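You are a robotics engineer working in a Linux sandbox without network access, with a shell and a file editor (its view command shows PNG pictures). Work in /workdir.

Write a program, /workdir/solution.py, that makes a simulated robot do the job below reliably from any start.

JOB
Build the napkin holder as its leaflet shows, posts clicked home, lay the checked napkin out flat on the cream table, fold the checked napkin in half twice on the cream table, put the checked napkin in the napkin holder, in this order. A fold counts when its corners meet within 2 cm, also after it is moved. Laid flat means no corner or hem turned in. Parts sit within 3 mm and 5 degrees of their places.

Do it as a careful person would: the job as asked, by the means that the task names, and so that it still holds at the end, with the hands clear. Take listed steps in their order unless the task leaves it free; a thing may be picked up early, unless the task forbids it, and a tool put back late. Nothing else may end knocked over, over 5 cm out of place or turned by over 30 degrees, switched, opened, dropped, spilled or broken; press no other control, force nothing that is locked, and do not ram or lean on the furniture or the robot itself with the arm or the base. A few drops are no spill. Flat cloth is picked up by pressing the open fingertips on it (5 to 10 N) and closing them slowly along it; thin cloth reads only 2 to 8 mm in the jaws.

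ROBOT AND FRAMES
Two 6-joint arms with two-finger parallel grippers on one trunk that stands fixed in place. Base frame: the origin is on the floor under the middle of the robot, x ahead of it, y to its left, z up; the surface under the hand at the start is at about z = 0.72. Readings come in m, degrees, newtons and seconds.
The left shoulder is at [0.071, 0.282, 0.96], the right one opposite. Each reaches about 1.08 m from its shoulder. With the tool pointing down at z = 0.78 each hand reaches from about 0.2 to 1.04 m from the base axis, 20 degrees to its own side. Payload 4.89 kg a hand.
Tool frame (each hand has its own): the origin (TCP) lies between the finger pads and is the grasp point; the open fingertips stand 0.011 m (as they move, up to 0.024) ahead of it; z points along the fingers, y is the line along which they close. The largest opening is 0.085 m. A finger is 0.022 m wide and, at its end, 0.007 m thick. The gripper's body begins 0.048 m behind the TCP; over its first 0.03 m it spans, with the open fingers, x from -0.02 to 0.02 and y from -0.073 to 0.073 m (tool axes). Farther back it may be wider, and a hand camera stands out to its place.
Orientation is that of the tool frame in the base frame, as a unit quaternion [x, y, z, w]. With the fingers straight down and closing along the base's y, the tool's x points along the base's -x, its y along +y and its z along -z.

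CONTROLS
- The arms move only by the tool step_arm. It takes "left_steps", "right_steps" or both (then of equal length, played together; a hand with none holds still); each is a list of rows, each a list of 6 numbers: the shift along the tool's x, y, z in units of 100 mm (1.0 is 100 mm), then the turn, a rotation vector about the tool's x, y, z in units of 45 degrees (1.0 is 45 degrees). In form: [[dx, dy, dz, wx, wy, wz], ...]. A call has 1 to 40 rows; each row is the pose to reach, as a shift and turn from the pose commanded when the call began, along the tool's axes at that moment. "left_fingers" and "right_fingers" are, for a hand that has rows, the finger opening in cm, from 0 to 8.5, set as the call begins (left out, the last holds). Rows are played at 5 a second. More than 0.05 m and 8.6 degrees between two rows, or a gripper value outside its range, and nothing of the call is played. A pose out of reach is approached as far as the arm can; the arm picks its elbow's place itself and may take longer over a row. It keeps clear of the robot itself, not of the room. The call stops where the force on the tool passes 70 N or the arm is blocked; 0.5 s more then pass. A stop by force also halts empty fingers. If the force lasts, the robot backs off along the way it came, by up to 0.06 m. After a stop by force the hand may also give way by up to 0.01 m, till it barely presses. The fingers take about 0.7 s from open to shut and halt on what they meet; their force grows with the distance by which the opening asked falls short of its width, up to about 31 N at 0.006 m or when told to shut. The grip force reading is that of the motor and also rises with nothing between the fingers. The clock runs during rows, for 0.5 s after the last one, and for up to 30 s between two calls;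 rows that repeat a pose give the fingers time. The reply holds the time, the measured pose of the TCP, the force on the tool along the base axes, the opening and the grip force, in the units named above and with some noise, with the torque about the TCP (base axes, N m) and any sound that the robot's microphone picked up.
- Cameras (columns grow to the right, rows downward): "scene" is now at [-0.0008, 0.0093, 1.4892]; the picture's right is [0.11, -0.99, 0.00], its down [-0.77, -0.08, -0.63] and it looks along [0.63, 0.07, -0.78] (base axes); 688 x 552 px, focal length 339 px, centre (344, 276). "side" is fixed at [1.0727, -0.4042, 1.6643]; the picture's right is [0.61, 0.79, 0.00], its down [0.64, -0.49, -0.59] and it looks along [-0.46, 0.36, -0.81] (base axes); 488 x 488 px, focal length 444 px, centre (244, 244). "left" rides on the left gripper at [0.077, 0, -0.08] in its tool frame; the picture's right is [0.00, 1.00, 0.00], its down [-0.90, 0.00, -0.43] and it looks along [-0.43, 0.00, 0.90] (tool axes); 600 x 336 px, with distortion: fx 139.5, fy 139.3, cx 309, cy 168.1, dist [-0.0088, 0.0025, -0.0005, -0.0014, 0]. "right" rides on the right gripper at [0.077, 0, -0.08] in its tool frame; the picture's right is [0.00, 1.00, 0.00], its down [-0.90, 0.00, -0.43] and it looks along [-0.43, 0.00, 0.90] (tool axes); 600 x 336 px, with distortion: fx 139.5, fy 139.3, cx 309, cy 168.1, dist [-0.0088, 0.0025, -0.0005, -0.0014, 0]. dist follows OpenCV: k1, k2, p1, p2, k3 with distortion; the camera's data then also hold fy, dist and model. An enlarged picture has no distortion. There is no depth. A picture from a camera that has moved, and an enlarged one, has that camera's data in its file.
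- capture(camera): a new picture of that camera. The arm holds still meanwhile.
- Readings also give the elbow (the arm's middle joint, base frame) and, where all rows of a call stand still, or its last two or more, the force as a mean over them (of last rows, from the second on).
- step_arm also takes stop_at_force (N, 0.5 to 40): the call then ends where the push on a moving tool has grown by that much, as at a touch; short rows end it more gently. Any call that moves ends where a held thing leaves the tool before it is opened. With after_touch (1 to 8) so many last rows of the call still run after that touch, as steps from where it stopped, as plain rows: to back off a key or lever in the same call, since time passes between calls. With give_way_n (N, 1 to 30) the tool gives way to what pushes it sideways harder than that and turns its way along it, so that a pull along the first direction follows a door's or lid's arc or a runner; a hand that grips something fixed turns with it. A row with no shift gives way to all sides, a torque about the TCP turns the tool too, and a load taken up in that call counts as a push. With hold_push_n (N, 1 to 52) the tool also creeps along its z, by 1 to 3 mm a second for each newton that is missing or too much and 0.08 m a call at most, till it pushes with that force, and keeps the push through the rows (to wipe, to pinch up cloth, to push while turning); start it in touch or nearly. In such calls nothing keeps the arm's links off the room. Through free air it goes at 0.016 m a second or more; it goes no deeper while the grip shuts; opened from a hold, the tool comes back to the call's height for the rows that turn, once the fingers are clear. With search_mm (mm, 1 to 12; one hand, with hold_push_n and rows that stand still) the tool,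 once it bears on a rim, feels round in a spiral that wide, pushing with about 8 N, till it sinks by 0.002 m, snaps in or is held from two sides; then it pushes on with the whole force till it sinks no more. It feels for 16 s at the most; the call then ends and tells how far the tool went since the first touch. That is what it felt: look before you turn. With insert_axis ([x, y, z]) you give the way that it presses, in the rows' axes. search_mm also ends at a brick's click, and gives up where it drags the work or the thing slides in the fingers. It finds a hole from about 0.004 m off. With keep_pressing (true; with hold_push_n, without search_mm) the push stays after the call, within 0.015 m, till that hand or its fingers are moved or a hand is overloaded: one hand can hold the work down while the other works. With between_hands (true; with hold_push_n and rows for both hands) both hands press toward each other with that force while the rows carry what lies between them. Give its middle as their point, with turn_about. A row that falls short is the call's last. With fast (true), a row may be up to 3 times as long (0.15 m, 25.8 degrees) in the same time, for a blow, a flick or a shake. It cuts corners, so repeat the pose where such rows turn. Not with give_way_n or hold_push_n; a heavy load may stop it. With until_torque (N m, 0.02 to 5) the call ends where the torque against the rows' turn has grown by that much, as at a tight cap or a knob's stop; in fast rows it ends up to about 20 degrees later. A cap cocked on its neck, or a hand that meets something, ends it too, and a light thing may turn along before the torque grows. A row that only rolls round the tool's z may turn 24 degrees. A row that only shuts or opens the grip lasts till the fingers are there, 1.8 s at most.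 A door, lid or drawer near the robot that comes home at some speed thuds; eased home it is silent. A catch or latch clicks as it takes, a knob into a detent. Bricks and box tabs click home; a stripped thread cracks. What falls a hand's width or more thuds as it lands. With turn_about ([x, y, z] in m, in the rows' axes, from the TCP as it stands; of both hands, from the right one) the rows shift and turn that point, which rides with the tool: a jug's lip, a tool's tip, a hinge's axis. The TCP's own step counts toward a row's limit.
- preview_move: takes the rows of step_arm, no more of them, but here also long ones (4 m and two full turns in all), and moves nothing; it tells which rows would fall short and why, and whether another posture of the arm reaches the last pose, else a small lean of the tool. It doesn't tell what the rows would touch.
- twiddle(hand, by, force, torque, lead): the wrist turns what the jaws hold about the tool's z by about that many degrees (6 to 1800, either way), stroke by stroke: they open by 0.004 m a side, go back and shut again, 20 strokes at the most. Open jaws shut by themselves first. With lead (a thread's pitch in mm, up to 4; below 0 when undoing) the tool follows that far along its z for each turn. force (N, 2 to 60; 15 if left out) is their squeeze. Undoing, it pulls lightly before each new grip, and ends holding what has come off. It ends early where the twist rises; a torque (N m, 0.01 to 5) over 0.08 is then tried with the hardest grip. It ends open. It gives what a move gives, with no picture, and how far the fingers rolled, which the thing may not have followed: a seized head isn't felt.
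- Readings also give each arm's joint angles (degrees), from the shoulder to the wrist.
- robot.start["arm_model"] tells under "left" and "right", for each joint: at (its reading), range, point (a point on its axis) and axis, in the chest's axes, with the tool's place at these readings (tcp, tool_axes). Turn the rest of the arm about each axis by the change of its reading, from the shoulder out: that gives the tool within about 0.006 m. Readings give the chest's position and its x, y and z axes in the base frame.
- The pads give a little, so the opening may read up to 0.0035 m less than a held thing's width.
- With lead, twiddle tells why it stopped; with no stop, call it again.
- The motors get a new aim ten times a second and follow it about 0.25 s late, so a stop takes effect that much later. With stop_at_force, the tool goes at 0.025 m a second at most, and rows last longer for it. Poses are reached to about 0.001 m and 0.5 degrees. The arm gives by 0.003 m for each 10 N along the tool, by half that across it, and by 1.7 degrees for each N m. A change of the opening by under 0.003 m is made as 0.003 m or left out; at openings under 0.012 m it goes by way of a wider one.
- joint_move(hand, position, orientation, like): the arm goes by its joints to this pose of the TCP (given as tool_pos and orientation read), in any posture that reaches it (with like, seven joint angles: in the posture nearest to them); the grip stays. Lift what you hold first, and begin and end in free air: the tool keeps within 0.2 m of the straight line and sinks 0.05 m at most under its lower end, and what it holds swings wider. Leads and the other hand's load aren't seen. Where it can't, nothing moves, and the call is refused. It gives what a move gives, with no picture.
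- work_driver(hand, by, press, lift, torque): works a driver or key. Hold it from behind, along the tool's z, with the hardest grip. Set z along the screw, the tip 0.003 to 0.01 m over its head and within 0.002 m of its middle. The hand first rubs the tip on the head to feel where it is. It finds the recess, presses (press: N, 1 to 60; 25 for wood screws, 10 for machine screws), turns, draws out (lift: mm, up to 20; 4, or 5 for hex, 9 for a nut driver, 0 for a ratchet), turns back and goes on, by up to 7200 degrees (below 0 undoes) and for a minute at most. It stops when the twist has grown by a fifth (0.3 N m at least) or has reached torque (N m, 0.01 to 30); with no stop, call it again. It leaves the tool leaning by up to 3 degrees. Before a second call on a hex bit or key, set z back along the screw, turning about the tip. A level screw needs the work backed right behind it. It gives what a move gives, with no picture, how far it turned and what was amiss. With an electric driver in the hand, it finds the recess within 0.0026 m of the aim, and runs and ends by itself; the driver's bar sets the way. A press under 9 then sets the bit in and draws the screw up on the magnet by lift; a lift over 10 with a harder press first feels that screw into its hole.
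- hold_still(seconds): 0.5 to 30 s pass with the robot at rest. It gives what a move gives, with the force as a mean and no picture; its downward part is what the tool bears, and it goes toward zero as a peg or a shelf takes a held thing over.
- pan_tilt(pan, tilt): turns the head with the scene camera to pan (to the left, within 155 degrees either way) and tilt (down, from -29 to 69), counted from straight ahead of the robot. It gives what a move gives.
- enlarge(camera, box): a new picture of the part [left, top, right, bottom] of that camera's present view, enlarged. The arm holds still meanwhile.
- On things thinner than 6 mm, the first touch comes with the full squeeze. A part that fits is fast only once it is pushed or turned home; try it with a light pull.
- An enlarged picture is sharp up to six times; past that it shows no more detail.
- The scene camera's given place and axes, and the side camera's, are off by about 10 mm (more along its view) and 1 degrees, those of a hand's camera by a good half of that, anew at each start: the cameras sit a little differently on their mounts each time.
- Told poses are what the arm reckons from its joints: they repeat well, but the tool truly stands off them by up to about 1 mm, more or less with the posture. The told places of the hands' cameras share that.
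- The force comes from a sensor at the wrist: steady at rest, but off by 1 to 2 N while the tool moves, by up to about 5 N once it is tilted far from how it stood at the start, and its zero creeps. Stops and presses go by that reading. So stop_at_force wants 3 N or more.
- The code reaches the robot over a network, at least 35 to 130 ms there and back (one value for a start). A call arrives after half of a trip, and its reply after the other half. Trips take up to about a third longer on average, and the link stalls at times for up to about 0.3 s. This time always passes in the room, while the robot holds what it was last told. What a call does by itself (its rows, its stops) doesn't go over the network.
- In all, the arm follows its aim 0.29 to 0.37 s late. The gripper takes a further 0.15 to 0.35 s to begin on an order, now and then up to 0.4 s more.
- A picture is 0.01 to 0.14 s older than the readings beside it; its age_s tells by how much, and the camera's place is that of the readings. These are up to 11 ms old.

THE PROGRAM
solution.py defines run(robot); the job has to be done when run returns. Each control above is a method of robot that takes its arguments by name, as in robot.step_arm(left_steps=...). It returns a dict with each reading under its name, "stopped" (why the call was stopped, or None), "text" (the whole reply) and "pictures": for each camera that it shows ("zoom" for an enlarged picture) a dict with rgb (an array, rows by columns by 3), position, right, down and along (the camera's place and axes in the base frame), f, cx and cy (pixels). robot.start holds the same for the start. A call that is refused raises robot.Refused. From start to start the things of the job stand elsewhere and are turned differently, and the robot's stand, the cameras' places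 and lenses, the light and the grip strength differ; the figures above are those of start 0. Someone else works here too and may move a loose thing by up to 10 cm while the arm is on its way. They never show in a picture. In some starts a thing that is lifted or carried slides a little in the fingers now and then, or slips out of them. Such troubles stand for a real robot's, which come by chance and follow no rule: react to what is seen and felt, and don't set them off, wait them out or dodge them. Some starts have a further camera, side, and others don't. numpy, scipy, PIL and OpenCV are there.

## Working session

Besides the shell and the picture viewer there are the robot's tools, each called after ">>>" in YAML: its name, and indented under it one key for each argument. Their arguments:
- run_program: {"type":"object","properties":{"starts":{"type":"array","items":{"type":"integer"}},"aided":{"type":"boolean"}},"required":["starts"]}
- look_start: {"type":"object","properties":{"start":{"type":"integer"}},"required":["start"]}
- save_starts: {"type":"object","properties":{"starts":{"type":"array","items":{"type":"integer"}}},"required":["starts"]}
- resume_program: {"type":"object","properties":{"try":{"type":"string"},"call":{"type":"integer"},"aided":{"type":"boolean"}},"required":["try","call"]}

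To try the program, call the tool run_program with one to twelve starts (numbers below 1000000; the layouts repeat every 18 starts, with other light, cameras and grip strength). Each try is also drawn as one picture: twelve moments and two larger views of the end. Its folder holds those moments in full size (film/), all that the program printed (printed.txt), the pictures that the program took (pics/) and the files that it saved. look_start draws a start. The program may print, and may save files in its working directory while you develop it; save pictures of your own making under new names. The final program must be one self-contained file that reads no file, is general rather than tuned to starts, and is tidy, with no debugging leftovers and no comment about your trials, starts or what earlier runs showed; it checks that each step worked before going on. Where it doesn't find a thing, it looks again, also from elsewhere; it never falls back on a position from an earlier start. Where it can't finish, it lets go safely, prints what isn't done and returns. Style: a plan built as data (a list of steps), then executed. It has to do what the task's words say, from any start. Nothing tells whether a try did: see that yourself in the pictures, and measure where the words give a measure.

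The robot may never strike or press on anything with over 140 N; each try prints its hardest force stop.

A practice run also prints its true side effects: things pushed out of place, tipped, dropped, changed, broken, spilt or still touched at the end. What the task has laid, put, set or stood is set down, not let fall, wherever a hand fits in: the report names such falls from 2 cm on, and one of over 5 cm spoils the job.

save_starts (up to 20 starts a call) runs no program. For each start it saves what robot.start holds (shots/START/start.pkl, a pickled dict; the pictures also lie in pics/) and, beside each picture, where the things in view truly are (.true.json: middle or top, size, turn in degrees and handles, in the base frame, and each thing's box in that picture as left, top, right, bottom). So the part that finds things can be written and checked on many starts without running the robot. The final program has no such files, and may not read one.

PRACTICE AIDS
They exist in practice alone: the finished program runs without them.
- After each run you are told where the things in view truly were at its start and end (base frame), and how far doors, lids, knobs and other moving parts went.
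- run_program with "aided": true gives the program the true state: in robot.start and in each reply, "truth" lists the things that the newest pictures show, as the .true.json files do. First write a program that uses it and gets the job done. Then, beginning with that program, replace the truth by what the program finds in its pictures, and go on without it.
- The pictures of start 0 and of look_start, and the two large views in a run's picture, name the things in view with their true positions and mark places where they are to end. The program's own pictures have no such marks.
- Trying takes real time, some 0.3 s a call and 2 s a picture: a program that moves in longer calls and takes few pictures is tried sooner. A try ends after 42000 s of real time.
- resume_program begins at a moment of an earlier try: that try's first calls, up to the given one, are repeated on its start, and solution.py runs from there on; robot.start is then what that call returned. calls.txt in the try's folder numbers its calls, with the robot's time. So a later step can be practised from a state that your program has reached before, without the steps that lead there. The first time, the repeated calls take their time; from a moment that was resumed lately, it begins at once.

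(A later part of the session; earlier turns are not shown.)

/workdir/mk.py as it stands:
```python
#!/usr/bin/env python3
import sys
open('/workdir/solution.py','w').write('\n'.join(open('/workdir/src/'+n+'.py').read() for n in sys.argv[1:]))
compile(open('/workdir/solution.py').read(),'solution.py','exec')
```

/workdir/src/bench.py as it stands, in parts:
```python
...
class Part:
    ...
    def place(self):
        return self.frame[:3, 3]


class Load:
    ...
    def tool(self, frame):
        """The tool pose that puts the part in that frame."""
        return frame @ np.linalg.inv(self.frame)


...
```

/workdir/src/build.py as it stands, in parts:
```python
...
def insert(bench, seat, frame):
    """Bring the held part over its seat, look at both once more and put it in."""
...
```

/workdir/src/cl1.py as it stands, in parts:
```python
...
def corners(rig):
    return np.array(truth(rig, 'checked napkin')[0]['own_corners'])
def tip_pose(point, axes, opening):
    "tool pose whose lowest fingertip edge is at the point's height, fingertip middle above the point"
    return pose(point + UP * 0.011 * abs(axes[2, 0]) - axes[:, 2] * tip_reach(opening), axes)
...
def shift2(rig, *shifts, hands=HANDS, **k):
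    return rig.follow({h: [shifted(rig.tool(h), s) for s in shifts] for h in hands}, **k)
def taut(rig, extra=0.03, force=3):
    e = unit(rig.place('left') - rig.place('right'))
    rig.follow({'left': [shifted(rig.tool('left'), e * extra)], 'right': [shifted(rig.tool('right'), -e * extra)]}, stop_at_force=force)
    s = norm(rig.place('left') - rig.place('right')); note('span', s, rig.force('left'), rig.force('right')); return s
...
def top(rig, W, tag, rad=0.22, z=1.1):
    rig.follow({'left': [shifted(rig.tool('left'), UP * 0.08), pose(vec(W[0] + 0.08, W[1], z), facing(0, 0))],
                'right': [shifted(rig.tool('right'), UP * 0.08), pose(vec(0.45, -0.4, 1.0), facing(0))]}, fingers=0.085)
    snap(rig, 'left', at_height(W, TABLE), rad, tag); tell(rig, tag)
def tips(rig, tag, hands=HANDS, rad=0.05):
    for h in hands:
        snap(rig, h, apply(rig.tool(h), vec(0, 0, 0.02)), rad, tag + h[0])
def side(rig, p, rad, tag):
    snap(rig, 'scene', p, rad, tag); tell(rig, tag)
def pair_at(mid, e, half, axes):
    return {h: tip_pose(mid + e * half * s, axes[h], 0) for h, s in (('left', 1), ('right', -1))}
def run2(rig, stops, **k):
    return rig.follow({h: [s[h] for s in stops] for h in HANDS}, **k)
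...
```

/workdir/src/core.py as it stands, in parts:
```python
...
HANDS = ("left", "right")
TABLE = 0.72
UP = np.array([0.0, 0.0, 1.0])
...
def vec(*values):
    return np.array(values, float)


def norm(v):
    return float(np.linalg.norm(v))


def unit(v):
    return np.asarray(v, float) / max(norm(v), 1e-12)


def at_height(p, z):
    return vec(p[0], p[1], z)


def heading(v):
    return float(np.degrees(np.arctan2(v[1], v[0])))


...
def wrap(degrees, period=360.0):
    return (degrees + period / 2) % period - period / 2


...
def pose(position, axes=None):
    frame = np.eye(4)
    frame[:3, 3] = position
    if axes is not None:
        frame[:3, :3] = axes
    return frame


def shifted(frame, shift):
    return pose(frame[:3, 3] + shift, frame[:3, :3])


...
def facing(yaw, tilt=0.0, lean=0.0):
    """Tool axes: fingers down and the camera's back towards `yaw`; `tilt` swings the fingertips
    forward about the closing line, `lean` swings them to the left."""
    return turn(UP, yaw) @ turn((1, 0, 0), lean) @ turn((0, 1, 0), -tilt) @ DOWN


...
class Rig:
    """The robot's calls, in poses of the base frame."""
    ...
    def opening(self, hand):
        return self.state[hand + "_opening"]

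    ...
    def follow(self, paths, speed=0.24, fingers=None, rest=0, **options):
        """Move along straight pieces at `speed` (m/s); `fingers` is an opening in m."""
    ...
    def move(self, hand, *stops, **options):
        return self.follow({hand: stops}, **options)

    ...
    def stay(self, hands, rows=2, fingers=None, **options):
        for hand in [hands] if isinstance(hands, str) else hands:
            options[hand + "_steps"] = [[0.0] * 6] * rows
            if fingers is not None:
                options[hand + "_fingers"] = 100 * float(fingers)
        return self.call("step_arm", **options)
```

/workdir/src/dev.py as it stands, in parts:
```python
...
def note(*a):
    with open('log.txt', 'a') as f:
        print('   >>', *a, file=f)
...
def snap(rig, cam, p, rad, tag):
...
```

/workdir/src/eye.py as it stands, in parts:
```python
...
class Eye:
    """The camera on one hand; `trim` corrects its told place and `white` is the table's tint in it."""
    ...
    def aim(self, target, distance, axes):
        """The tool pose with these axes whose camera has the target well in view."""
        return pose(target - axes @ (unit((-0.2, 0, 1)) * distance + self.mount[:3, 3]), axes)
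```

```bash
cd /workdir && cat src/cl1.py src/e6.py
```

```text
SIDE = 0.33
def corners(rig):
    return np.array(truth(rig, 'checked napkin')[0]['own_corners'])
def tip_pose(point, axes, opening):
    "tool pose whose lowest fingertip edge is at the point's height, fingertip middle above the point"
    return pose(point + UP * 0.011 * abs(axes[2, 0]) - axes[:, 2] * tip_reach(opening), axes)
def pinch(rig, frames, opening=0.06, push=6):
    rig.follow({h: [shifted(F, UP * 0.09), shifted(F, UP * 0.007)] for h, F in frames.items()}, fingers=opening)
    rig.stay(list(frames), 5, hold_push_n=push)
    rig.stay(list(frames), 2, fingers=0, hold_push_n=push)
    note('pinch', [rig.opening(h) for h in frames])
    return min(rig.opening(h) for h in frames) > 0.0005
def shift2(rig, *shifts, hands=HANDS, **k):
    return rig.follow({h: [shifted(rig.tool(h), s) for s in shifts] for h in hands}, **k)
def taut(rig, extra=0.03, force=3):
    e = unit(rig.place('left') - rig.place('right'))
    rig.follow({'left': [shifted(rig.tool('left'), e * extra)], 'right': [shifted(rig.tool('right'), -e * extra)]}, stop_at_force=force)
    s = norm(rig.place('left') - rig.place('right')); note('span', s, rig.force('left'), rig.force('right')); return s
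def tell(rig, tag):
    t = truth(rig, 'checked napkin')
    if t:
        c = np.array(t[0]['own_corners'])
        note(tag, t[0]['own_corners'], 'open', t[0]['lies_open'], 'top', t[0]['top_z'], 'sides', np.linalg.norm(c - np.roll(c, -1, 0), axis=1).round(3))
def top(rig, W, tag, rad=0.22, z=1.1):
    rig.follow({'left': [shifted(rig.tool('left'), UP * 0.08), pose(vec(W[0] + 0.08, W[1], z), facing(0, 0))],
                'right': [shifted(rig.tool('right'), UP * 0.08), pose(vec(0.45, -0.4, 1.0), facing(0))]}, fingers=0.085)
    snap(rig, 'left', at_height(W, TABLE), rad, tag); tell(rig, tag)
def tips(rig, tag, hands=HANDS, rad=0.05):
    for h in hands:
        snap(rig, h, apply(rig.tool(h), vec(0, 0, 0.02)), rad, tag + h[0])
def side(rig, p, rad, tag):
    snap(rig, 'scene', p, rad, tag); tell(rig, tag)
def pair_at(mid, e, half, axes):
    return {h: tip_pose(mid + e * half * s, axes[h], 0) for h, s in (('left', 1), ('right', -1))}
def run2(rig, stops, **k):
    return rig.follow({h: [s[h] for s in stops] for h in HANDS}, **k)
def flat_round(rig, a, b, body, W, inset=0.045, opening=0.06, back=0.014):
    "a, b: corners; returns with the cloth laid and still held just above the table"
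    a, b = at_height(a, TABLE), at_height(b, TABLE)
    if a[1] + 0.3 * a[0] < b[1] + 0.3 * b[0]: a, b = b, a
    e = unit(a - b); n = np.cross(e, UP); s = -np.sign(n @ (body - a)); n = n * s
    ax = facing(heading(e) - 90)
    if not pinch(rig, {'left': tip_pose(a - e * inset - n * back, ax, opening), 'right': tip_pose(b + e * inset - n * back, ax, opening)}, opening): print('miss')
    tips(rig, 'pinched')
    half = norm(rig.place('left') - rig.place('right')) / 2
    X, Y = vec(s, 0, 0), vec(0, 1, 0); axes = {h: facing(0) for h in HANDS}
    shift2(rig, UP * 0.33)
    run2(rig, [pair_at(at_height(W - X * 0.22, TABLE + 0.34), Y, half, axes)])
    half = taut(rig, 0.04) / 2 - 0.002
    side(rig, at_height(W - X * 0.22, TABLE + 0.2), 0.22, 'hang')
    run2(rig, [pair_at(at_height(W + X * x, TABLE + z), Y, half, axes) for x, z in ((-0.22, 0.32), (-0.17, 0.29), (0.10, 0.03), (0.15, 0.02))], speed=0.15)
    return X, Y
def run(robot):
    rig = Rig(robot)
    W = vec(0.585, 0.075, TABLE)
    C = np.array([[0.775, -0.028, TABLE], [0.463, -0.114, TABLE], [0.395, 0.2, TABLE], [0.70, 0.265, TABLE]])
    X, Y = flat_round(rig, C[0], C[1], W, W, inset=0.05)
    tips(rig, 'low')
    rig.follow({h: [shifted(rig.tool(h), -UP * 0.016 - Y * s * 0.012)] for h, s in zip(HANDS, (1, -1))}, speed=0.05)
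    rig.stay(HANDS, 5, hold_push_n=8)
    tips(rig, 'down')
    for o, dz in ((0.02, 0), (0.035, 0.0005), (0.048, 0.002), (0.06, 0.0025), (0.07, 0.003)):
        rig.follow({h: [shifted(rig.tool(h), -UP * dz + Y * s * 0.007)] for h, s in zip(HANDS, (1, -1))}, fingers=o, rest=1)
        note(o, rig.force('left'), rig.force('right'))
    tips(rig, 'open')
    top(rig, W, 'top')
```

```bash
cd /workdir && ./mont.py tmp/out.png 3 0.8 runs/022_start4/s0*.png; cat mont.py; ls tmp | head -30
```

```text
#!/usr/bin/env python3
"""mont.py out cols scale files..."""
import sys,cv2,numpy as np,os
out,cols,sc=sys.argv[1],int(sys.argv[2]),float(sys.argv[3])
ims=[]
for f in sys.argv[4:]:
    i=cv2.imread(f); i=cv2.resize(i,None,fx=sc,fy=sc,interpolation=cv2.INTER_AREA)
    cv2.putText(i,os.path.basename(f)[:-4],(3,14),0,0.45,(0,0,255),1); ims.append(i)
W=max(i.shape[1] for i in ims); rows=[]
for k in range(0,len(ims),cols):
    g=ims[k:k+cols]; H=max(i.shape[0] for i in g); r=np.zeros((H,W*cols,3),np.uint8)
    for j,i in enumerate(g): r[:i.shape[0],j*W:j*W+i.shape[1]]=i
    rows.append(r)
cv2.imwrite('/workdir/tmp/'+out+'.png',np.vstack(rows))
a.png
b.png
scenes0.png
scenes1.png
scenes2.png
trims.pkl
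```

```bash
cd /workdir && ./mont.py out 3 0.85 runs/022_start4/s0*.png
```

```text
(no output)
```

View /workdir/tmp/out.png

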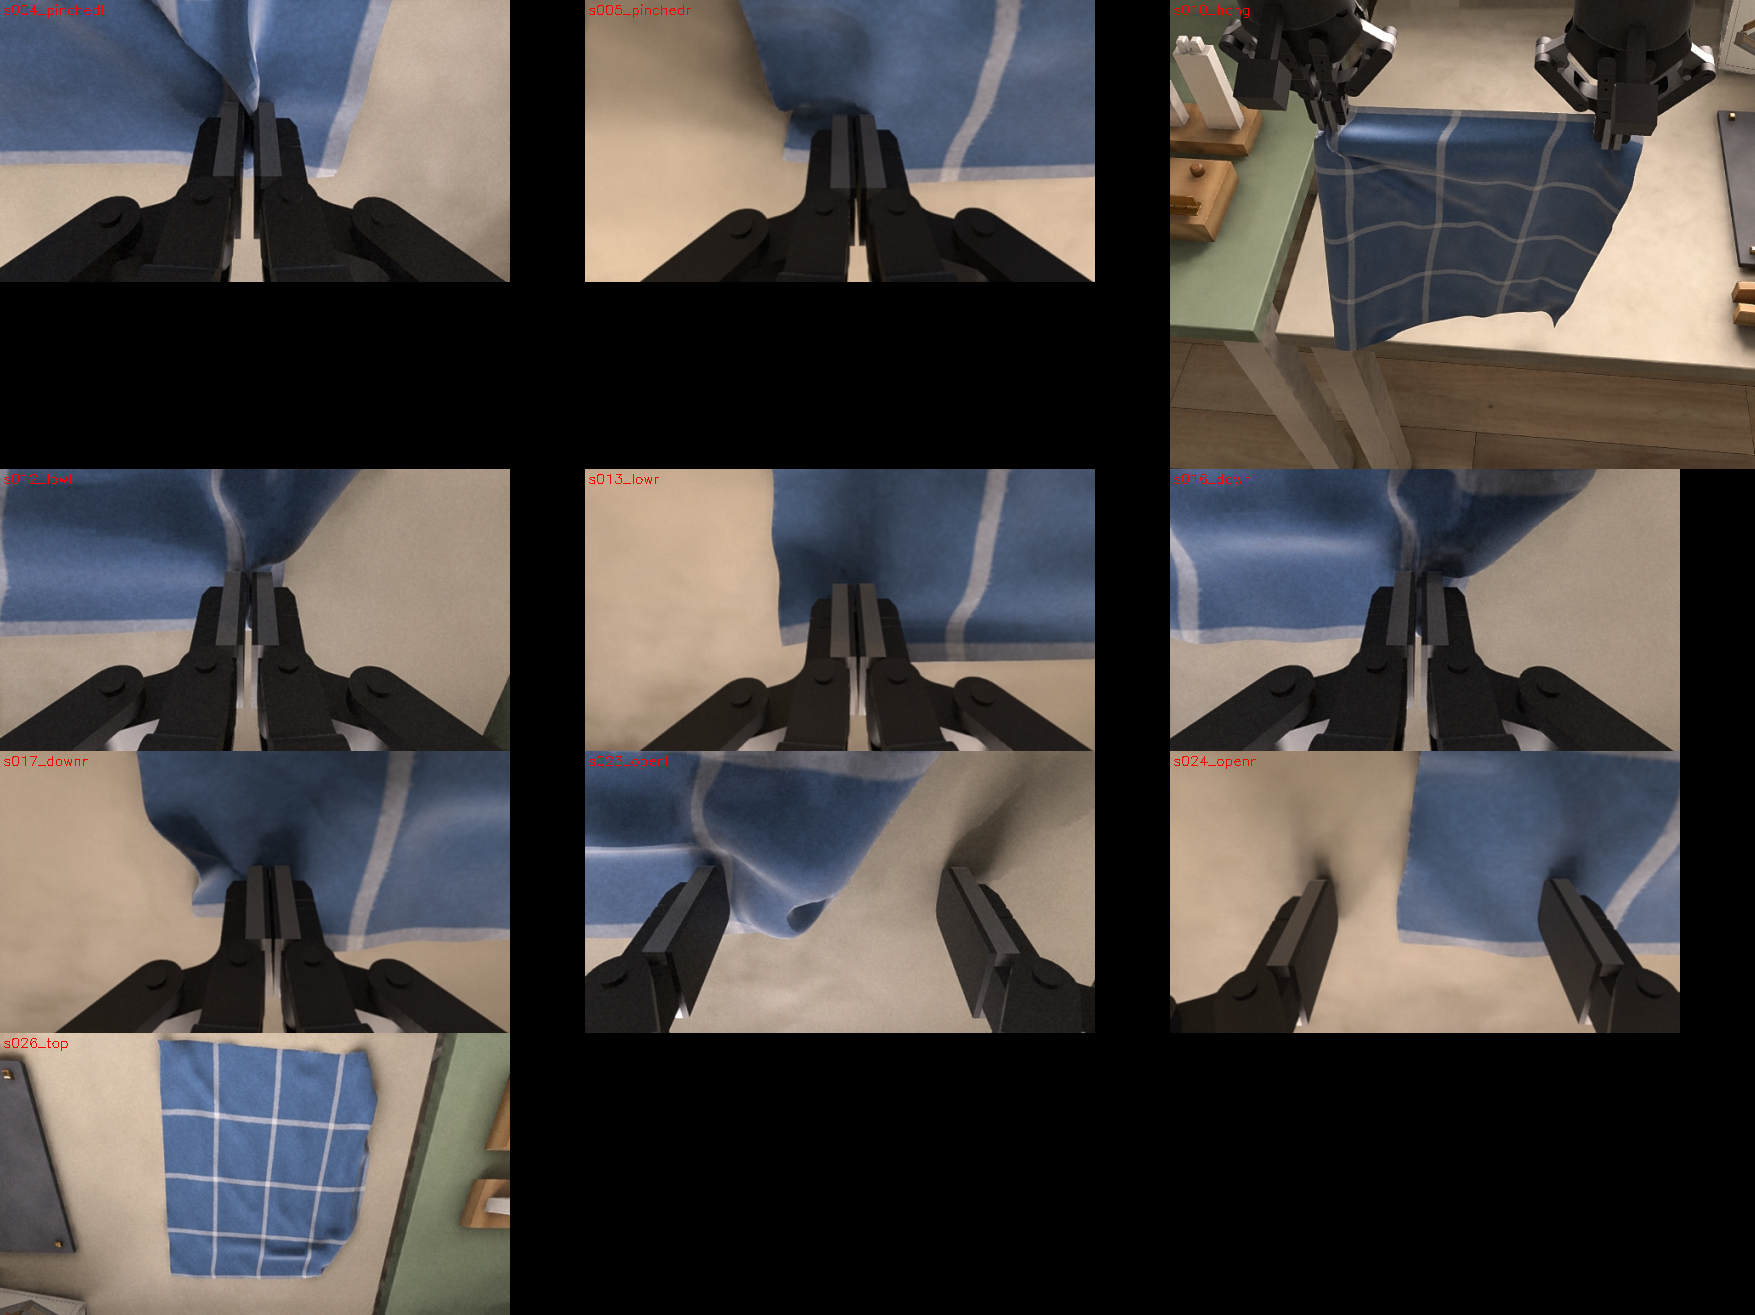

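```bash
cd /workdir
cat > src/e7.py <<'E'
def diag_round(rig, a, b, body, W, tag, opening=0.055, margin=0.013, sync=1.0):
    a, b = at_height(a, TABLE), at_height(b, TABLE)
    if a[1] + 0.3 * a[0] < b[1] + 0.3 * b[0]: a, b = b, a
    e = unit(a - b); n = np.cross(e, UP); s = -np.sign(n @ (body - a)); n = n * s
    out = {'left': unit(e + n), 'right': unit(n - e)}
    yaw = {h: wrap(heading(out[h]) - 90, 180) for h in HANDS}
    F = {h: tip_pose(c - out[h] * (margin + opening / 2), facing(yaw[h]), opening) for h, c in zip(HANDS, (a, b))}
    rig.follow({h: [shifted(F[h], UP * 0.09), shifted(F[h], UP * 0.007)] for h in HANDS}, fingers=opening)
    rig.stay(HANDS, 5, hold_push_n=6)
    d = opening / 2 * sync
    rig.follow({h: [shifted(rig.tool(h), -out[h] * d)] for h in HANDS}, speed=d / 4, fingers=0, hold_push_n=6)
    note('pinch', [rig.opening(h) for h in HANDS])
    tips(rig, tag + 'pin')
    half = norm(rig.place('left') - rig.place('right')) / 2
    X, Y = vec(s, 0, 0), vec(0, 1, 0)
    axes = {h: facing(yaw[h] - (heading(e) - 90)) for h in HANDS}
    out = {'left': unit(Y + X), 'right': unit(X - Y)}
    shift2(rig, UP * 0.33)
    run2(rig, [pair_at(at_height(W - X * 0.22, TABLE + 0.35), Y, half, axes)])
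    half = taut(rig, 0.04) / 2 - 0.002
    side(rig, at_height(W - X * 0.22, TABLE + 0.2), 0.22, tag + 'hang')
    run2(rig, [pair_at(at_height(W + X * x, TABLE + z), Y, half, axes) for x, z in ((-0.22, 0.33), (-0.17, 0.30), (0.08, 0.04), (0.125, 0.03))], speed=0.15)
    run2(rig, [pair_at(at_height(W + X * 0.118, TABLE + 0.004), Y, half - 0.004, axes)], speed=0.05)
    rig.stay(HANDS, 5, hold_push_n=6)
    tips(rig, tag + 'down')
    rig.follow({h: [shifted(rig.tool(h), out[h] * 0.03)] for h in HANDS}, speed=0.03 / 2, fingers=0.06, hold_push_n=6)
    tips(rig, tag + 'open')
    top(rig, W, tag + 'top')

def run(robot):
    rig = Rig(robot)
    W = vec(0.585, 0.075, TABLE)
    C = np.array([[0.775, -0.028, TABLE], [0.463, -0.114, TABLE], [0.395, 0.2, TABLE], [0.70, 0.265, TABLE]])
    diag_round(rig, C[0], C[1], W, W, 'a')
    C = corners(rig)
    diag_round(rig, C[2], C[3], W, W, 'b', opening=0.05)
E
./mk.py core eye fit dev cl1 e7
```

```text
(no output)
```

>>> resume_program:
  try: "013_start4"
  call: 86
  aided: true

```text
start 4: the program ran to its end; ended at 187 s after 39 calls; force stops 0; side effects: none; picture: runs/023_start4/film.png
truly, at the start (base frame, m): oak slat middle [0.427, -0.317, 0.736], turned -87.0 degrees; oak slat middle [0.388, -0.315, 0.736], turned -93.0 degrees; oak slat middle [0.605, -0.526, 0.736], turned 5.0 degrees; oak slat middle [0.613, -0.565, 0.736], turned 0.0 degrees; grooved post middle [0.5, -0.647, 0.735], turned 38.0 degrees; grooved post middle [0.418, -0.613, 0.735], turned -121.0 degrees; grooved post middle [0.614, -0.704, 0.735], turned 95.0 degrees; grooved post middle [0.608, -0.634, 0.735], turned 73.0 degrees; checked napkin middle [0.578, 0.047, 0.739], its own corners [[0.524, 0.048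, 0.728], [0.571, -0.053, 0.723], [0.582, 0.127, 0.744], [0.543, 0.164, 0.721]], 19% lying open; cream table top [0.685, -0.67, 0.72], turned -90.0 degrees; napkin holder top [0.59, -0.355, 0.732], turned -90.0 degrees; napkin holder middle [0.59, -0.355, 0.73], turned -90.0 degrees
truly, at the end (base frame, m): oak slat middle [0.427, -0.317, 0.736], turned -87.0 degrees; oak slat middle [0.388, -0.315, 0.736], turned -93.0 degrees; oak slat middle [0.605, -0.526, 0.736], turned 5.0 degrees; oak slat middle [0.613, -0.565, 0.736], turned 0.0 degrees; grooved post middle [0.5, -0.647, 0.735], turned 38.0 degrees; grooved post middle [0.418, -0.613, 0.735], turned -121.0 degrees; grooved post middle [0.614, -0.704, 0.735], turned 95.0 degrees; grooved post middle [0.608, -0.634, 0.735], turned 73.0 degrees; checked napkin middle [0.557, 0.084, 0.724], its own corners [[0.7, 0.253, 0.721], [0.712, -0.069, 0.722], [0.401, -0.083, 0.727], [0.453, 0.209, 0.721]], 86% lying open; cream table top [0.685, -0.67, 0.72], turned -90.0 degrees; napkin holder top [0.59, -0.355, 0.732], turned -90.0 degrees; napkin holder middle [0.59, -0.355, 0.73], turned -90.0 degrees
truly, parts that move: left front window handle turns from 0 (shut) to 90 (open) degrees: 0 at the start, 0 to 0 on the way, 0 at the end
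```

```bash
cd /workdir && grep -v enlarge runs/023_start4/log.txt | cut -c1-260 | sed -n '1,7p;13,34p' | grep -E "hold_push|>>"; ./mont.py out 4 0.7 runs/023_start4/s0*.png
```

```text
#2 t=130.9 real=8 step_arm {'hold_push_n': 6, 'left_steps': 5, 'right_steps': 5} | l [0.7398, -0.0071, 0.7409] F[-1.0, 0.3, 7.3] o=0.0562 g=1.8 | r [0.4844, -0.0786, 0.7411] F[-1.6, -1.1, 8.0] o=0.0554 g=1.1 
#3 t=135.6 real=30 step_arm {'hold_push_n': 6, 'left_steps': 20, 'left_fingers': 0.0, 'right_steps': 20, 'right_fingers': 0.0} | l [0.7165, 0.0062, 0.7453] F[1.2, -1.9, 5.3] o=0.0025 g=10.2 | r [0.4977, -0.055, 0.7453] F[-1.4, -1.4, 5.1] o=0.0022 g=37.4 
   >> pinch [0.0025, 0.0022]
#13 t=149.9 real=114 step_arm {'hold_push_n': 6, 'left_steps': 5, 'right_steps': 5} | l [0.7027, 0.1969, 0.748] F[-0.7, 0.9, 5.0] o=0.0025 g=10.7 | r [0.7021, -0.0466, 0.7457] F[-1.0, -0.8, 4.7] o=0.0022 g=37.3 
#16 t=152.8 real=127 step_arm {'hold_push_n': 6, 'left_steps': 10, 'left_fingers': 6.0, 'right_steps': 10, 'right_fingers': 6.0} | l [0.7243, 0.2172, 0.7397] F[-1.7, -1.0, 6.3] o=0.0605 g=2.8 | r [0.7235, -0.0674, 0.7396] F[-1.8, 1.1, 7.2] o=0.0605 g=1.8 
   >> atop [[0.751, 0.235, 0.721], [0.736, -0.083, 0.721], [0.439, -0.067, 0.734], [0.469, 0.237, 0.721]] open 0.9 top 0.736 sides [0.318 0.298 0.306 0.282]
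#22 t=162.2 real=141 step_arm {'hold_push_n': 6, 'left_steps': 5, 'right_steps': 5} | l [0.4918, 0.2067, 0.7417] F[-1.3, 0.5, 8.8] o=0.0508 g=1.4 | r [0.4678, -0.0419, 0.7426] F[-0.5, -0.8, 1.2] o=0.0504 g=0.1 
#23 t=166.9 real=161 step_arm {'hold_push_n': 6, 'left_steps': 20, 'left_fingers': 0.0, 'right_steps': 20, 'right_fingers': 0.0} | l [0.5078, 0.1872, 0.7452] F[-1.2, 1.7, 7.9] o=0.0014 g=41.6 | r [0.4874, -0.0263, 0.7455] F[-1.9, -1.4, 5.6] o=0.0014 g=41.5 
   >> pinch [0.0014, 0.0014]
   >> span 0.23790010508614745 [-0.1 -2.2 -0.1] [-0.4  2.   0.6]
   >> bhang [[0.824, 0.271, 0.826], [0.801, -0.027, 0.779], [0.78, -0.045, 1.047], [0.807, 0.195, 1.05]] open 0.15 top 1.088 sides [0.303 0.269 0.242 0.237]
#32 t=180.6 real=219 step_arm {'hold_push_n': 6, 'left_steps': 5, 'right_steps': 5} | l [0.4666, 0.1881, 0.7465] F[-0.8, 0.5, 5.1] o=0.0014 g=41.4 | r [0.4674, -0.0379, 0.7471] F[-0.7, 0.9, 3.9] o=0.0014 g=42.0 
#35 t=183.5 real=229 step_arm {'hold_push_n': 6, 'left_steps': 10, 'left_fingers': 6.0, 'right_steps': 10, 'right_fingers': 6.0} | l [0.4468, 0.2089, 0.7395] F[0.7, -1.7, 5.2] o=0.0608 g=1.4 | r [0.4465, -0.0591, 0.7401] F[0.6, 1.6, 4.8] o=0.0605 g=0.8 
   >> btop [[0.7, 0.253, 0.721], [0.712, -0.069, 0.722], [0.401, -0.083, 0.727], [0.453, 0.209, 0.721]] open 0.86 top 0.746 sides [0.322 0.311 0.297 0.251]
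```

View /workdir/tmp/out.png

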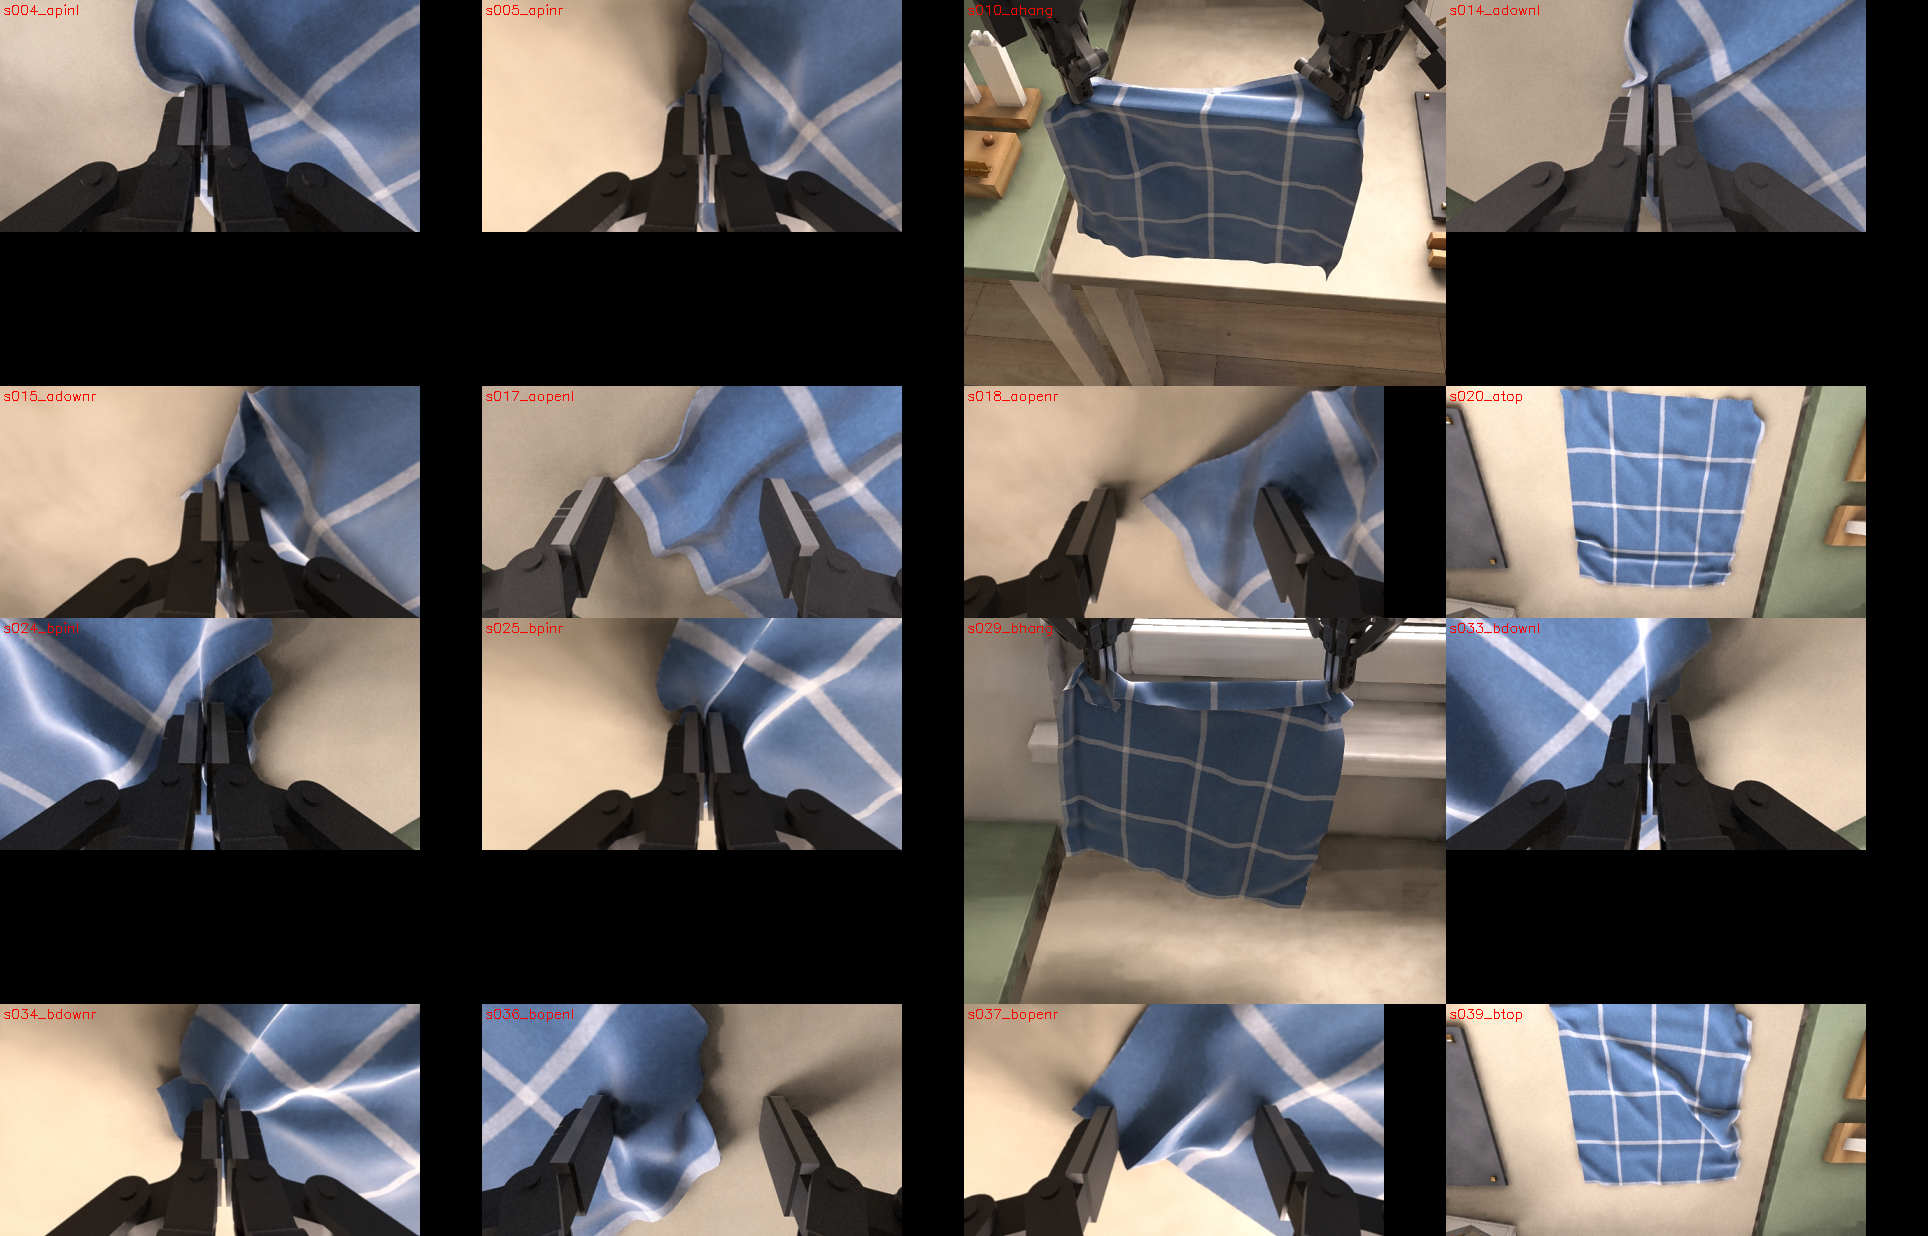

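```bash
cd /workdir
cat > src/e8.py <<'E'
def p1_round(rig, a, b, body, W, tag, opening=0.055, margin=0.015, sync=1.0, back=0.014, lean=70):
    a, b = at_height(a, TABLE), at_height(b, TABLE)
    if a[1] + 0.3 * a[0] < b[1] + 0.3 * b[0]: a, b = b, a
    e = unit(a - b); n = np.cross(e, UP); s = -np.sign(n @ (body - a)); n = n * s
    out = {'left': e, 'right': -e}
    F = {h: tip_pose(c - out[h] * (margin + opening / 2) - n * back, facing(heading(e) - 90), opening) for h, c in zip(HANDS, (a, b))}
    rig.follow({h: [shifted(F[h], UP * 0.09), shifted(F[h], UP * 0.007)] for h in HANDS}, fingers=opening)
    rig.stay(HANDS, 5, hold_push_n=6)
    d = opening / 2 * sync
    rig.follow({h: [shifted(rig.tool(h), -out[h] * d)] for h in HANDS}, speed=d / 4, fingers=0, hold_push_n=6)
    note('pinch', [rig.opening(h) for h in HANDS])
    tips(rig, tag + 'pin')
    half = norm(rig.place('left') - rig.place('right')) / 2
    X, Y = vec(s, 0, 0), vec(0, 1, 0)
    mid = (rig.place('left') + rig.place('right')) / 2
    ax = lambda t, yaw=0: {h: facing(yaw, t) for h in HANDS}
    out = {'left': Y, 'right': -Y}
    run2(rig, [pair_at(at_height(mid - n * 0.03, TABLE + 0.12), e, half, ax(25, heading(e) - 90)), pair_at(at_height(mid - n * 0.1, TABLE + 0.36), e, half, ax(45, heading(e) - 90))])
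    run2(rig, [pair_at(at_height(W - X * 0.12, TABLE + 0.36), Y, half, ax(lean))])
    half = taut(rig, 0.04) / 2 - 0.003
    side(rig, at_height(W - X * 0.12, TABLE + 0.2), 0.22, tag + 'hang')
    run2(rig, [pair_at(at_height(W + X * x, TABLE + z), Y, half, ax(t)) for x, z, t in ((-0.12, 0.33, lean), (-0.08, 0.29, lean), (0.07, 0.14, 50))], speed=0.15)
    side(rig, at_height(W, TABLE + 0.05), 0.22, tag + 'mid')
    run2(rig, [pair_at(at_height(W + X * x, TABLE + z), Y, half, ax(t)) for x, z, t in ((0.17, 0.04, 15), (0.19, 0.004, 0))], speed=0.15)
    rig.stay(HANDS, 5, hold_push_n=6)
    tips(rig, tag + 'down')
    rig.follow({h: [shifted(rig.tool(h), out[h] * 0.035)] for h in HANDS}, speed=0.035 / 2, fingers=0.06, hold_push_n=6)
    tips(rig, tag + 'open')
    top(rig, W + X * 0.04, tag + 'top')

def run(robot):
    rig = Rig(robot)
    W = vec(0.585, 0.075, TABLE)
    C = np.array([[0.775, -0.028, TABLE], [0.463, -0.114, TABLE], [0.395, 0.2, TABLE], [0.70, 0.265, TABLE]])
    p1_round(rig, C[0], C[1], W, W, 'a')
E
./mk.py core eye fit dev cl1 e8
```

```text
(no output)
```

>>> resume_program:
  try: "013_start4"
  call: 86
  aided: true

```text
start 4: the program ran to its end; ended at 157 s after 21 calls; force stops 0; side effects: none; picture: runs/024_start4/film.png
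truly, at the start (base frame, m): oak slat middle [0.427, -0.317, 0.736], turned -87.0 degrees; oak slat middle [0.388, -0.315, 0.736], turned -93.0 degrees; oak slat middle [0.605, -0.526, 0.736], turned 5.0 degrees; oak slat middle [0.613, -0.565, 0.736], turned 0.0 degrees; grooved post middle [0.5, -0.647, 0.735], turned 38.0 degrees; grooved post middle [0.418, -0.613, 0.735], turned -121.0 degrees; grooved post middle [0.614, -0.704, 0.735], turned 95.0 degrees; grooved post middle [0.608, -0.634, 0.735], turned 73.0 degrees; checked napkin middle [0.578, 0.047, 0.739], its own corners [[0.524, 0.048, 0.728], [0.571, -0.053, 0.723], [0.582, 0.127, 0.744], [0.543, 0.164, 0.721]], 19% lying open; cream table top [0.685, -0.67, 0.72], turned -90.0 degrees; napkin holder top [0.59, -0.355, 0.732], turned -90.0 degrees; napkin holder middle [0.59, -0.355, 0.73], turned -90.0 degrees
truly, at the end (base frame, m): oak slat middle [0.427, -0.317, 0.736], turned -87.0 degrees; oak slat middle [0.388, -0.315, 0.736], turned -93.0 degrees; oak slat middle [0.605, -0.526, 0.736], turned 5.0 degrees; oak slat middle [0.613, -0.565, 0.736], turned 0.0 degrees; grooved post middle [0.5, -0.647, 0.735], turned 38.0 degrees; grooved post middle [0.418, -0.613, 0.735], turned -121.0 degrees; grooved post middle [0.614, -0.704, 0.735], turned 95.0 degrees; grooved post middle [0.608, -0.634, 0.735], turned 73.0 degrees; checked napkin middle [0.63, 0.087, 0.722], its own corners [[0.793, 0.235, 0.721], [0.789, -0.083, 0.721], [0.469, -0.067, 0.736], [0.493, 0.235, 0.721]], 94% lying open; cream table top [0.685, -0.67, 0.72], turned -90.0 degrees; napkin holder top [0.59, -0.355, 0.732], turned -90.0 degrees; napkin holder middle [0.59, -0.355, 0.73], turned -90.0 degrees
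truly, parts that move: left front window handle turns from 0 (shut) to 90 (open) degrees: 0 at the start, 0 to 0 on the way, 0 at the end
```

```bash
cd /workdir && grep -E ">>|stopped|short" runs/024_start4/log.txt | cut -c1-260; ./mont.py out 4 0.7 runs/024_start4/s0*.png
```

```text
   >> pinch [0.0022, 0.0022]
#8 t=143.2 real=64 step_arm {'stop_at_force': 3, 'left_steps': 1, 'right_steps': 1} | l [0.4423, 0.1825, 1.0977] F[-1.3, -3.5, -0.3] o=0.0022 g=41.5 | r [0.4425, -0.0317, 1.0987] F[-0.9, -1.6, -2.6] o=0.0022 g=42.0 stopped in row 1 (right hand): the force on t
   >> span 0.21420242762396507 [-1.3 -3.5 -0.3] [-0.9 -1.6 -2.6]
   >> ahang [[0.483, 0.189, 1.101], [0.494, -0.044, 1.096], [0.425, -0.055, 0.784], [0.425, 0.217, 0.807]] open 0.11 top 1.116 sides [0.233 0.32  0.273 0.301]
   >> amid [[0.677, 0.186, 0.873], [0.686, -0.041, 0.863], [0.464, -0.063, 0.734], [0.485, 0.231, 0.721]] open 0.57 top 0.898 sides [0.227 0.258 0.295 0.249]
   >> atop [[0.793, 0.235, 0.721], [0.789, -0.083, 0.721], [0.469, -0.067, 0.736], [0.493, 0.235, 0.721]] open 0.94 top 0.737 sides [0.318 0.321 0.303 0.3  ]
```

View /workdir/tmp/out.png

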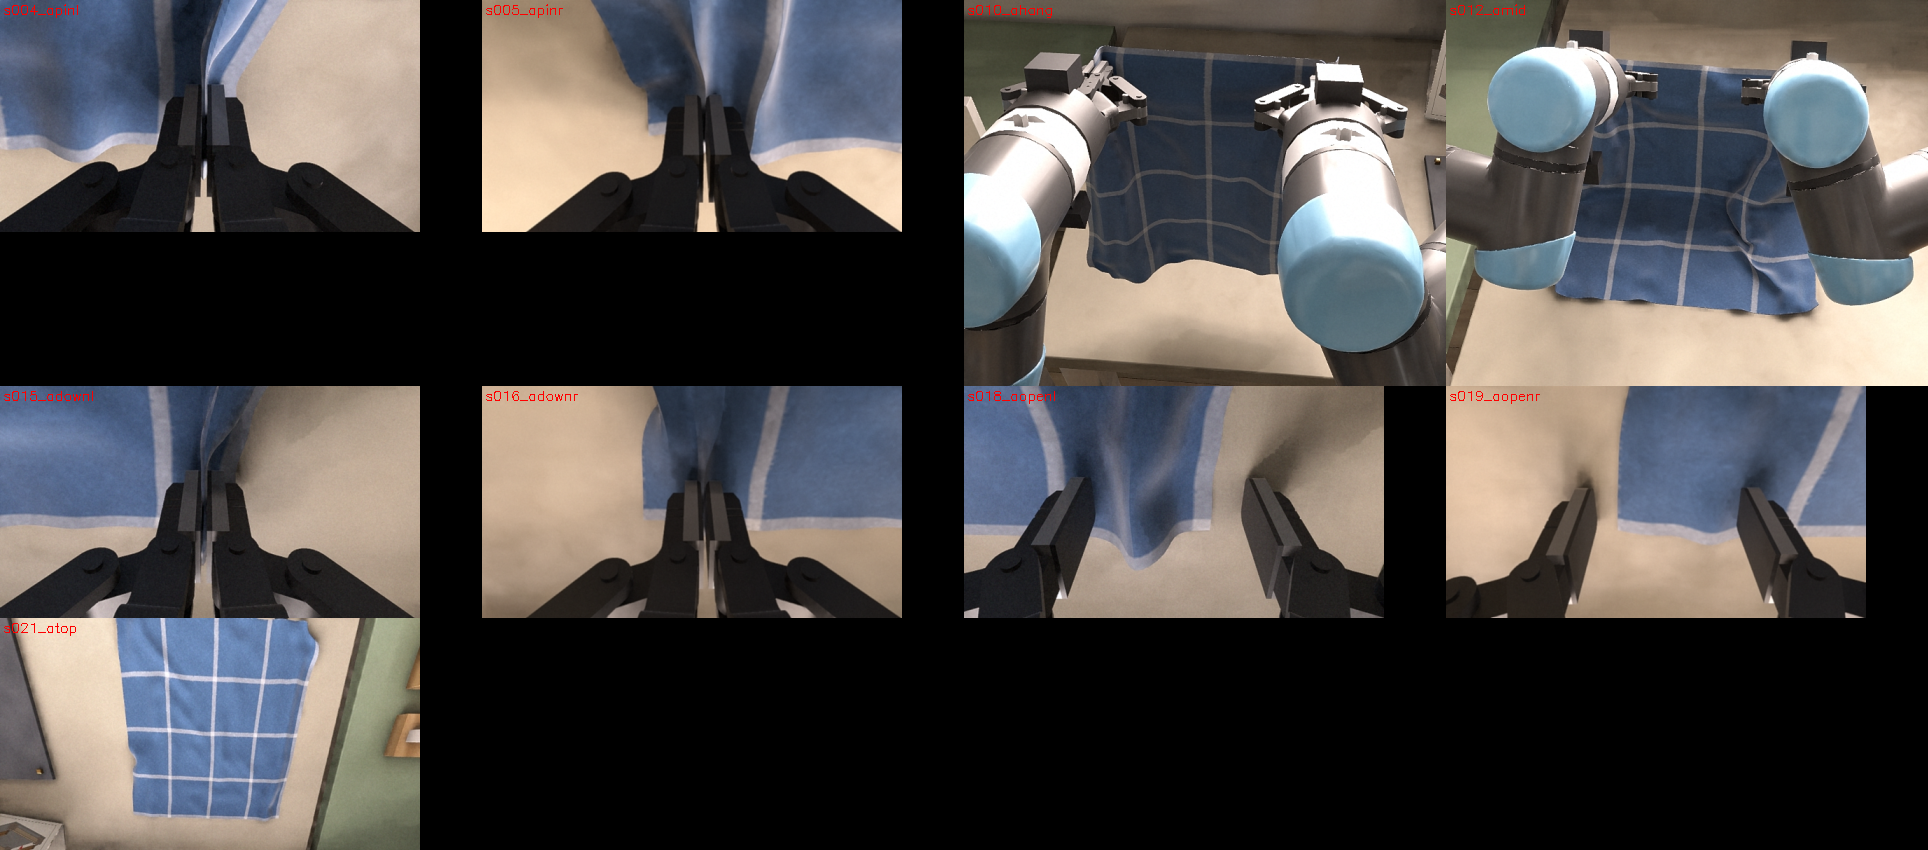

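```bash
cd /workdir
cat > src/e9.py <<'E'
def peek(rig, hand, p, yaw, tag, tilt=35, dist=0.16, rad=0.05):
    eye = Eye(rig, hand)
    F = eye.aim(at_height(p, TABLE), dist + 0.06, facing(yaw, tilt))
    rig.move(hand, shifted(rig.tool(hand), UP * 0.03), F, fingers=0.085)
    snap(rig, hand, at_height(p, TABLE), rad, tag)
def run(robot):
    rig = Rig(robot)
    rig.move('left', pose(vec(0.5, 0.35, 1.0), facing(0)))
    c2, c3 = vec(0.469, -0.067, TABLE), vec(0.485, 0.24, TABLE)
    peek(rig, 'right', c2, 45, 'c2a', tilt=65)
    peek(rig, 'right', c2, 100, 'c2b', tilt=65)
    peek(rig, 'right', vec(0.68, -0.08, TABLE), 80, 'hem', tilt=65)
    rig.move('right', pose(vec(0.45, -0.3, 1.0), facing(0)))
    peek(rig, 'left', c3, -45, 'c3a', tilt=65)
    peek(rig, 'left', c3, 0, 'c3b', tilt=65)
    peek(rig, 'left', vec(0.77, 0.22, TABLE), -60, 'c0', tilt=65)
E
sed -i "s/^START = .*/START = int(os.getcwd().split('start')[-1].split('_')[0]) if 'start' in os.getcwd() else -1/" src/dev.py
python3 - <<'E'
import re
s=open('/workdir/src/e9.py').read()
s=s.replace("""    eye = Eye(rig, hand)
    F = eye.aim(at_height(p, TABLE), dist + 0.06, facing(yaw, tilt))
""","""    ax = facing(yaw, tilt)
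    F = pose(at_height(p, TABLE) - ax @ (unit((-0.75, 0, 1)) * (dist + 0.06) + vec(0.077, 0, -0.08)), ax)
    F = pose(at_height(p, TABLE) - ax @ (unit((-0.2, 0, 1)) * (dist + 0.06) + vec(0.077, 0, -0.08)), ax)
""").replace("tilt=65","tilt=50")
open('/workdir/src/e9.py','w').write(s)
E
./mk.py core eye fit dev cl1 e9; python3 - <<'E'
import sys; sys.path.insert(0,'/workdir')
import numpy as np
exec(open('/workdir/src/core.py').read())
for t in (35,50,65):
    ax=facing(0,t); print(t, -ax @ (unit((-0.2, 0, 1)) * .22 + vec(0.077, 0, -0.08)), -ax @ (unit((-0.2, 0, 1)) * .22))
E
```

```text
35 [-0.0501183   0.          0.13059978] [-0.15907912  0.          0.15196656]
50 [-0.08221227  0.          0.11317813] [-0.19299047  0.          0.10561572]
65 [-0.10870361  0.          0.08804358] [-0.21374984  0.          0.05206734]
```

>>> resume_program:
  try: "024_start4"
  call: 107
  aided: true

```text
start 4: the program ran to its end; ended at 176 s after 14 calls; force stops 0; side effects: none; picture: runs/025_start4/film.png
truly, at the start (base frame, m): oak slat middle [0.427, -0.317, 0.736], turned -87.0 degrees; oak slat middle [0.388, -0.315, 0.736], turned -93.0 degrees; oak slat middle [0.605, -0.526, 0.736], turned 5.0 degrees; oak slat middle [0.613, -0.565, 0.736], turned 0.0 degrees; grooved post middle [0.5, -0.647, 0.735], turned 38.0 degrees; grooved post middle [0.418, -0.613, 0.735], turned -121.0 degrees; grooved post middle [0.614, -0.704, 0.735], turned 95.0 degrees; grooved post middle [0.608, -0.634, 0.735], turned 73.0 degrees; checked napkin middle [0.578, 0.047, 0.739], its own corners [[0.524, 0.048, 0.728], [0.571, -0.053, 0.723], [0.582, 0.127, 0.744], [0.543, 0.164, 0.721]], 19% lying open; cream table top [0.685, -0.67, 0.72], turned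 -90.0 degrees; napkin holder top [0.59, -0.355, 0.732], turned -90.0 degrees; napkin holder middle [0.59, -0.355, 0.73], turned -90.0 degrees
truly, at the end (base frame, m): oak slat middle [0.427, -0.317, 0.736], turned -87.0 degrees; oak slat middle [0.388, -0.315, 0.736], turned -93.0 degrees; oak slat middle [0.605, -0.526, 0.736], turned 5.0 degrees; oak slat middle [0.613, -0.565, 0.736], turned 0.0 degrees; grooved post middle [0.5, -0.647, 0.735], turned 38.0 degrees; grooved post middle [0.418, -0.613, 0.735], turned -121.0 degrees; grooved post middle [0.614, -0.704, 0.735], turned 95.0 degrees; grooved post middle [0.608, -0.634, 0.735], turned 73.0 degrees; checked napkin middle [0.63, 0.087, 0.722], its own corners [[0.793, 0.235, 0.721], [0.789, -0.083, 0.721], [0.469, -0.067, 0.736], [0.493, 0.235, 0.721]], 94% lying open; cream table top [0.685, -0.67, 0.72], turned -90.0 degrees; napkin holder top [0.59, -0.355, 0.732], turned -90.0 degrees; shutter rail middle [0.625, 0.46, 0.816], turned -90.0 degrees; rail block middle [0.625, 0.5, 0.733], turned -90.0 degrees; shutter rail middle [0.625, 0.54, 0.816], turned -90.0 degrees; locking peg middle [0.528, 0.46, 0.751], turned -90.0 degrees; napkin holder middle [0.59, -0.355, 0.73], turned -90.0 degrees
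truly, parts that move: left front window handle turns from 0 (shut) to 90 (open) degrees: 0 at the start, 0 to 0 on the way, 0 at the end
```

```bash
cd /workdir && tail -3 runs/024_start4/calls.txt; grep -E ">>|stopped|short" runs/025_start4/log.txt | cut -c1-260; ./mont.py out 3 0.8 runs/025_start4/s0*.png
```

```text
105 153.3 s enlarge
106 156.6 s step_arm
107 156.7 s enlarge
#9 t=172.1 real=175 step_arm {'left_steps': 10, 'left_fingers': 8.5} | l [0.4396, 0.3074, 0.8676] F[-0.4, 0.4, 0.5] o=0.0853 g=0.0 left hand out of reach, approached as far as the arm can: row 9 (row 9: the arm would meet the robot's body; short by 0.013 m and
#11 t=173.3 real=177 step_arm {'left_steps': 7, 'left_fingers': 8.5} | l [0.4367, 0.3014, 0.8923] F[-0.2, -0.2, 0.2] o=0.0853 g=0.0 left hand out of reach, approached as far as the arm can: row 2 (row 2: the arm would meet the robot's body; short by 0.008 m an
```

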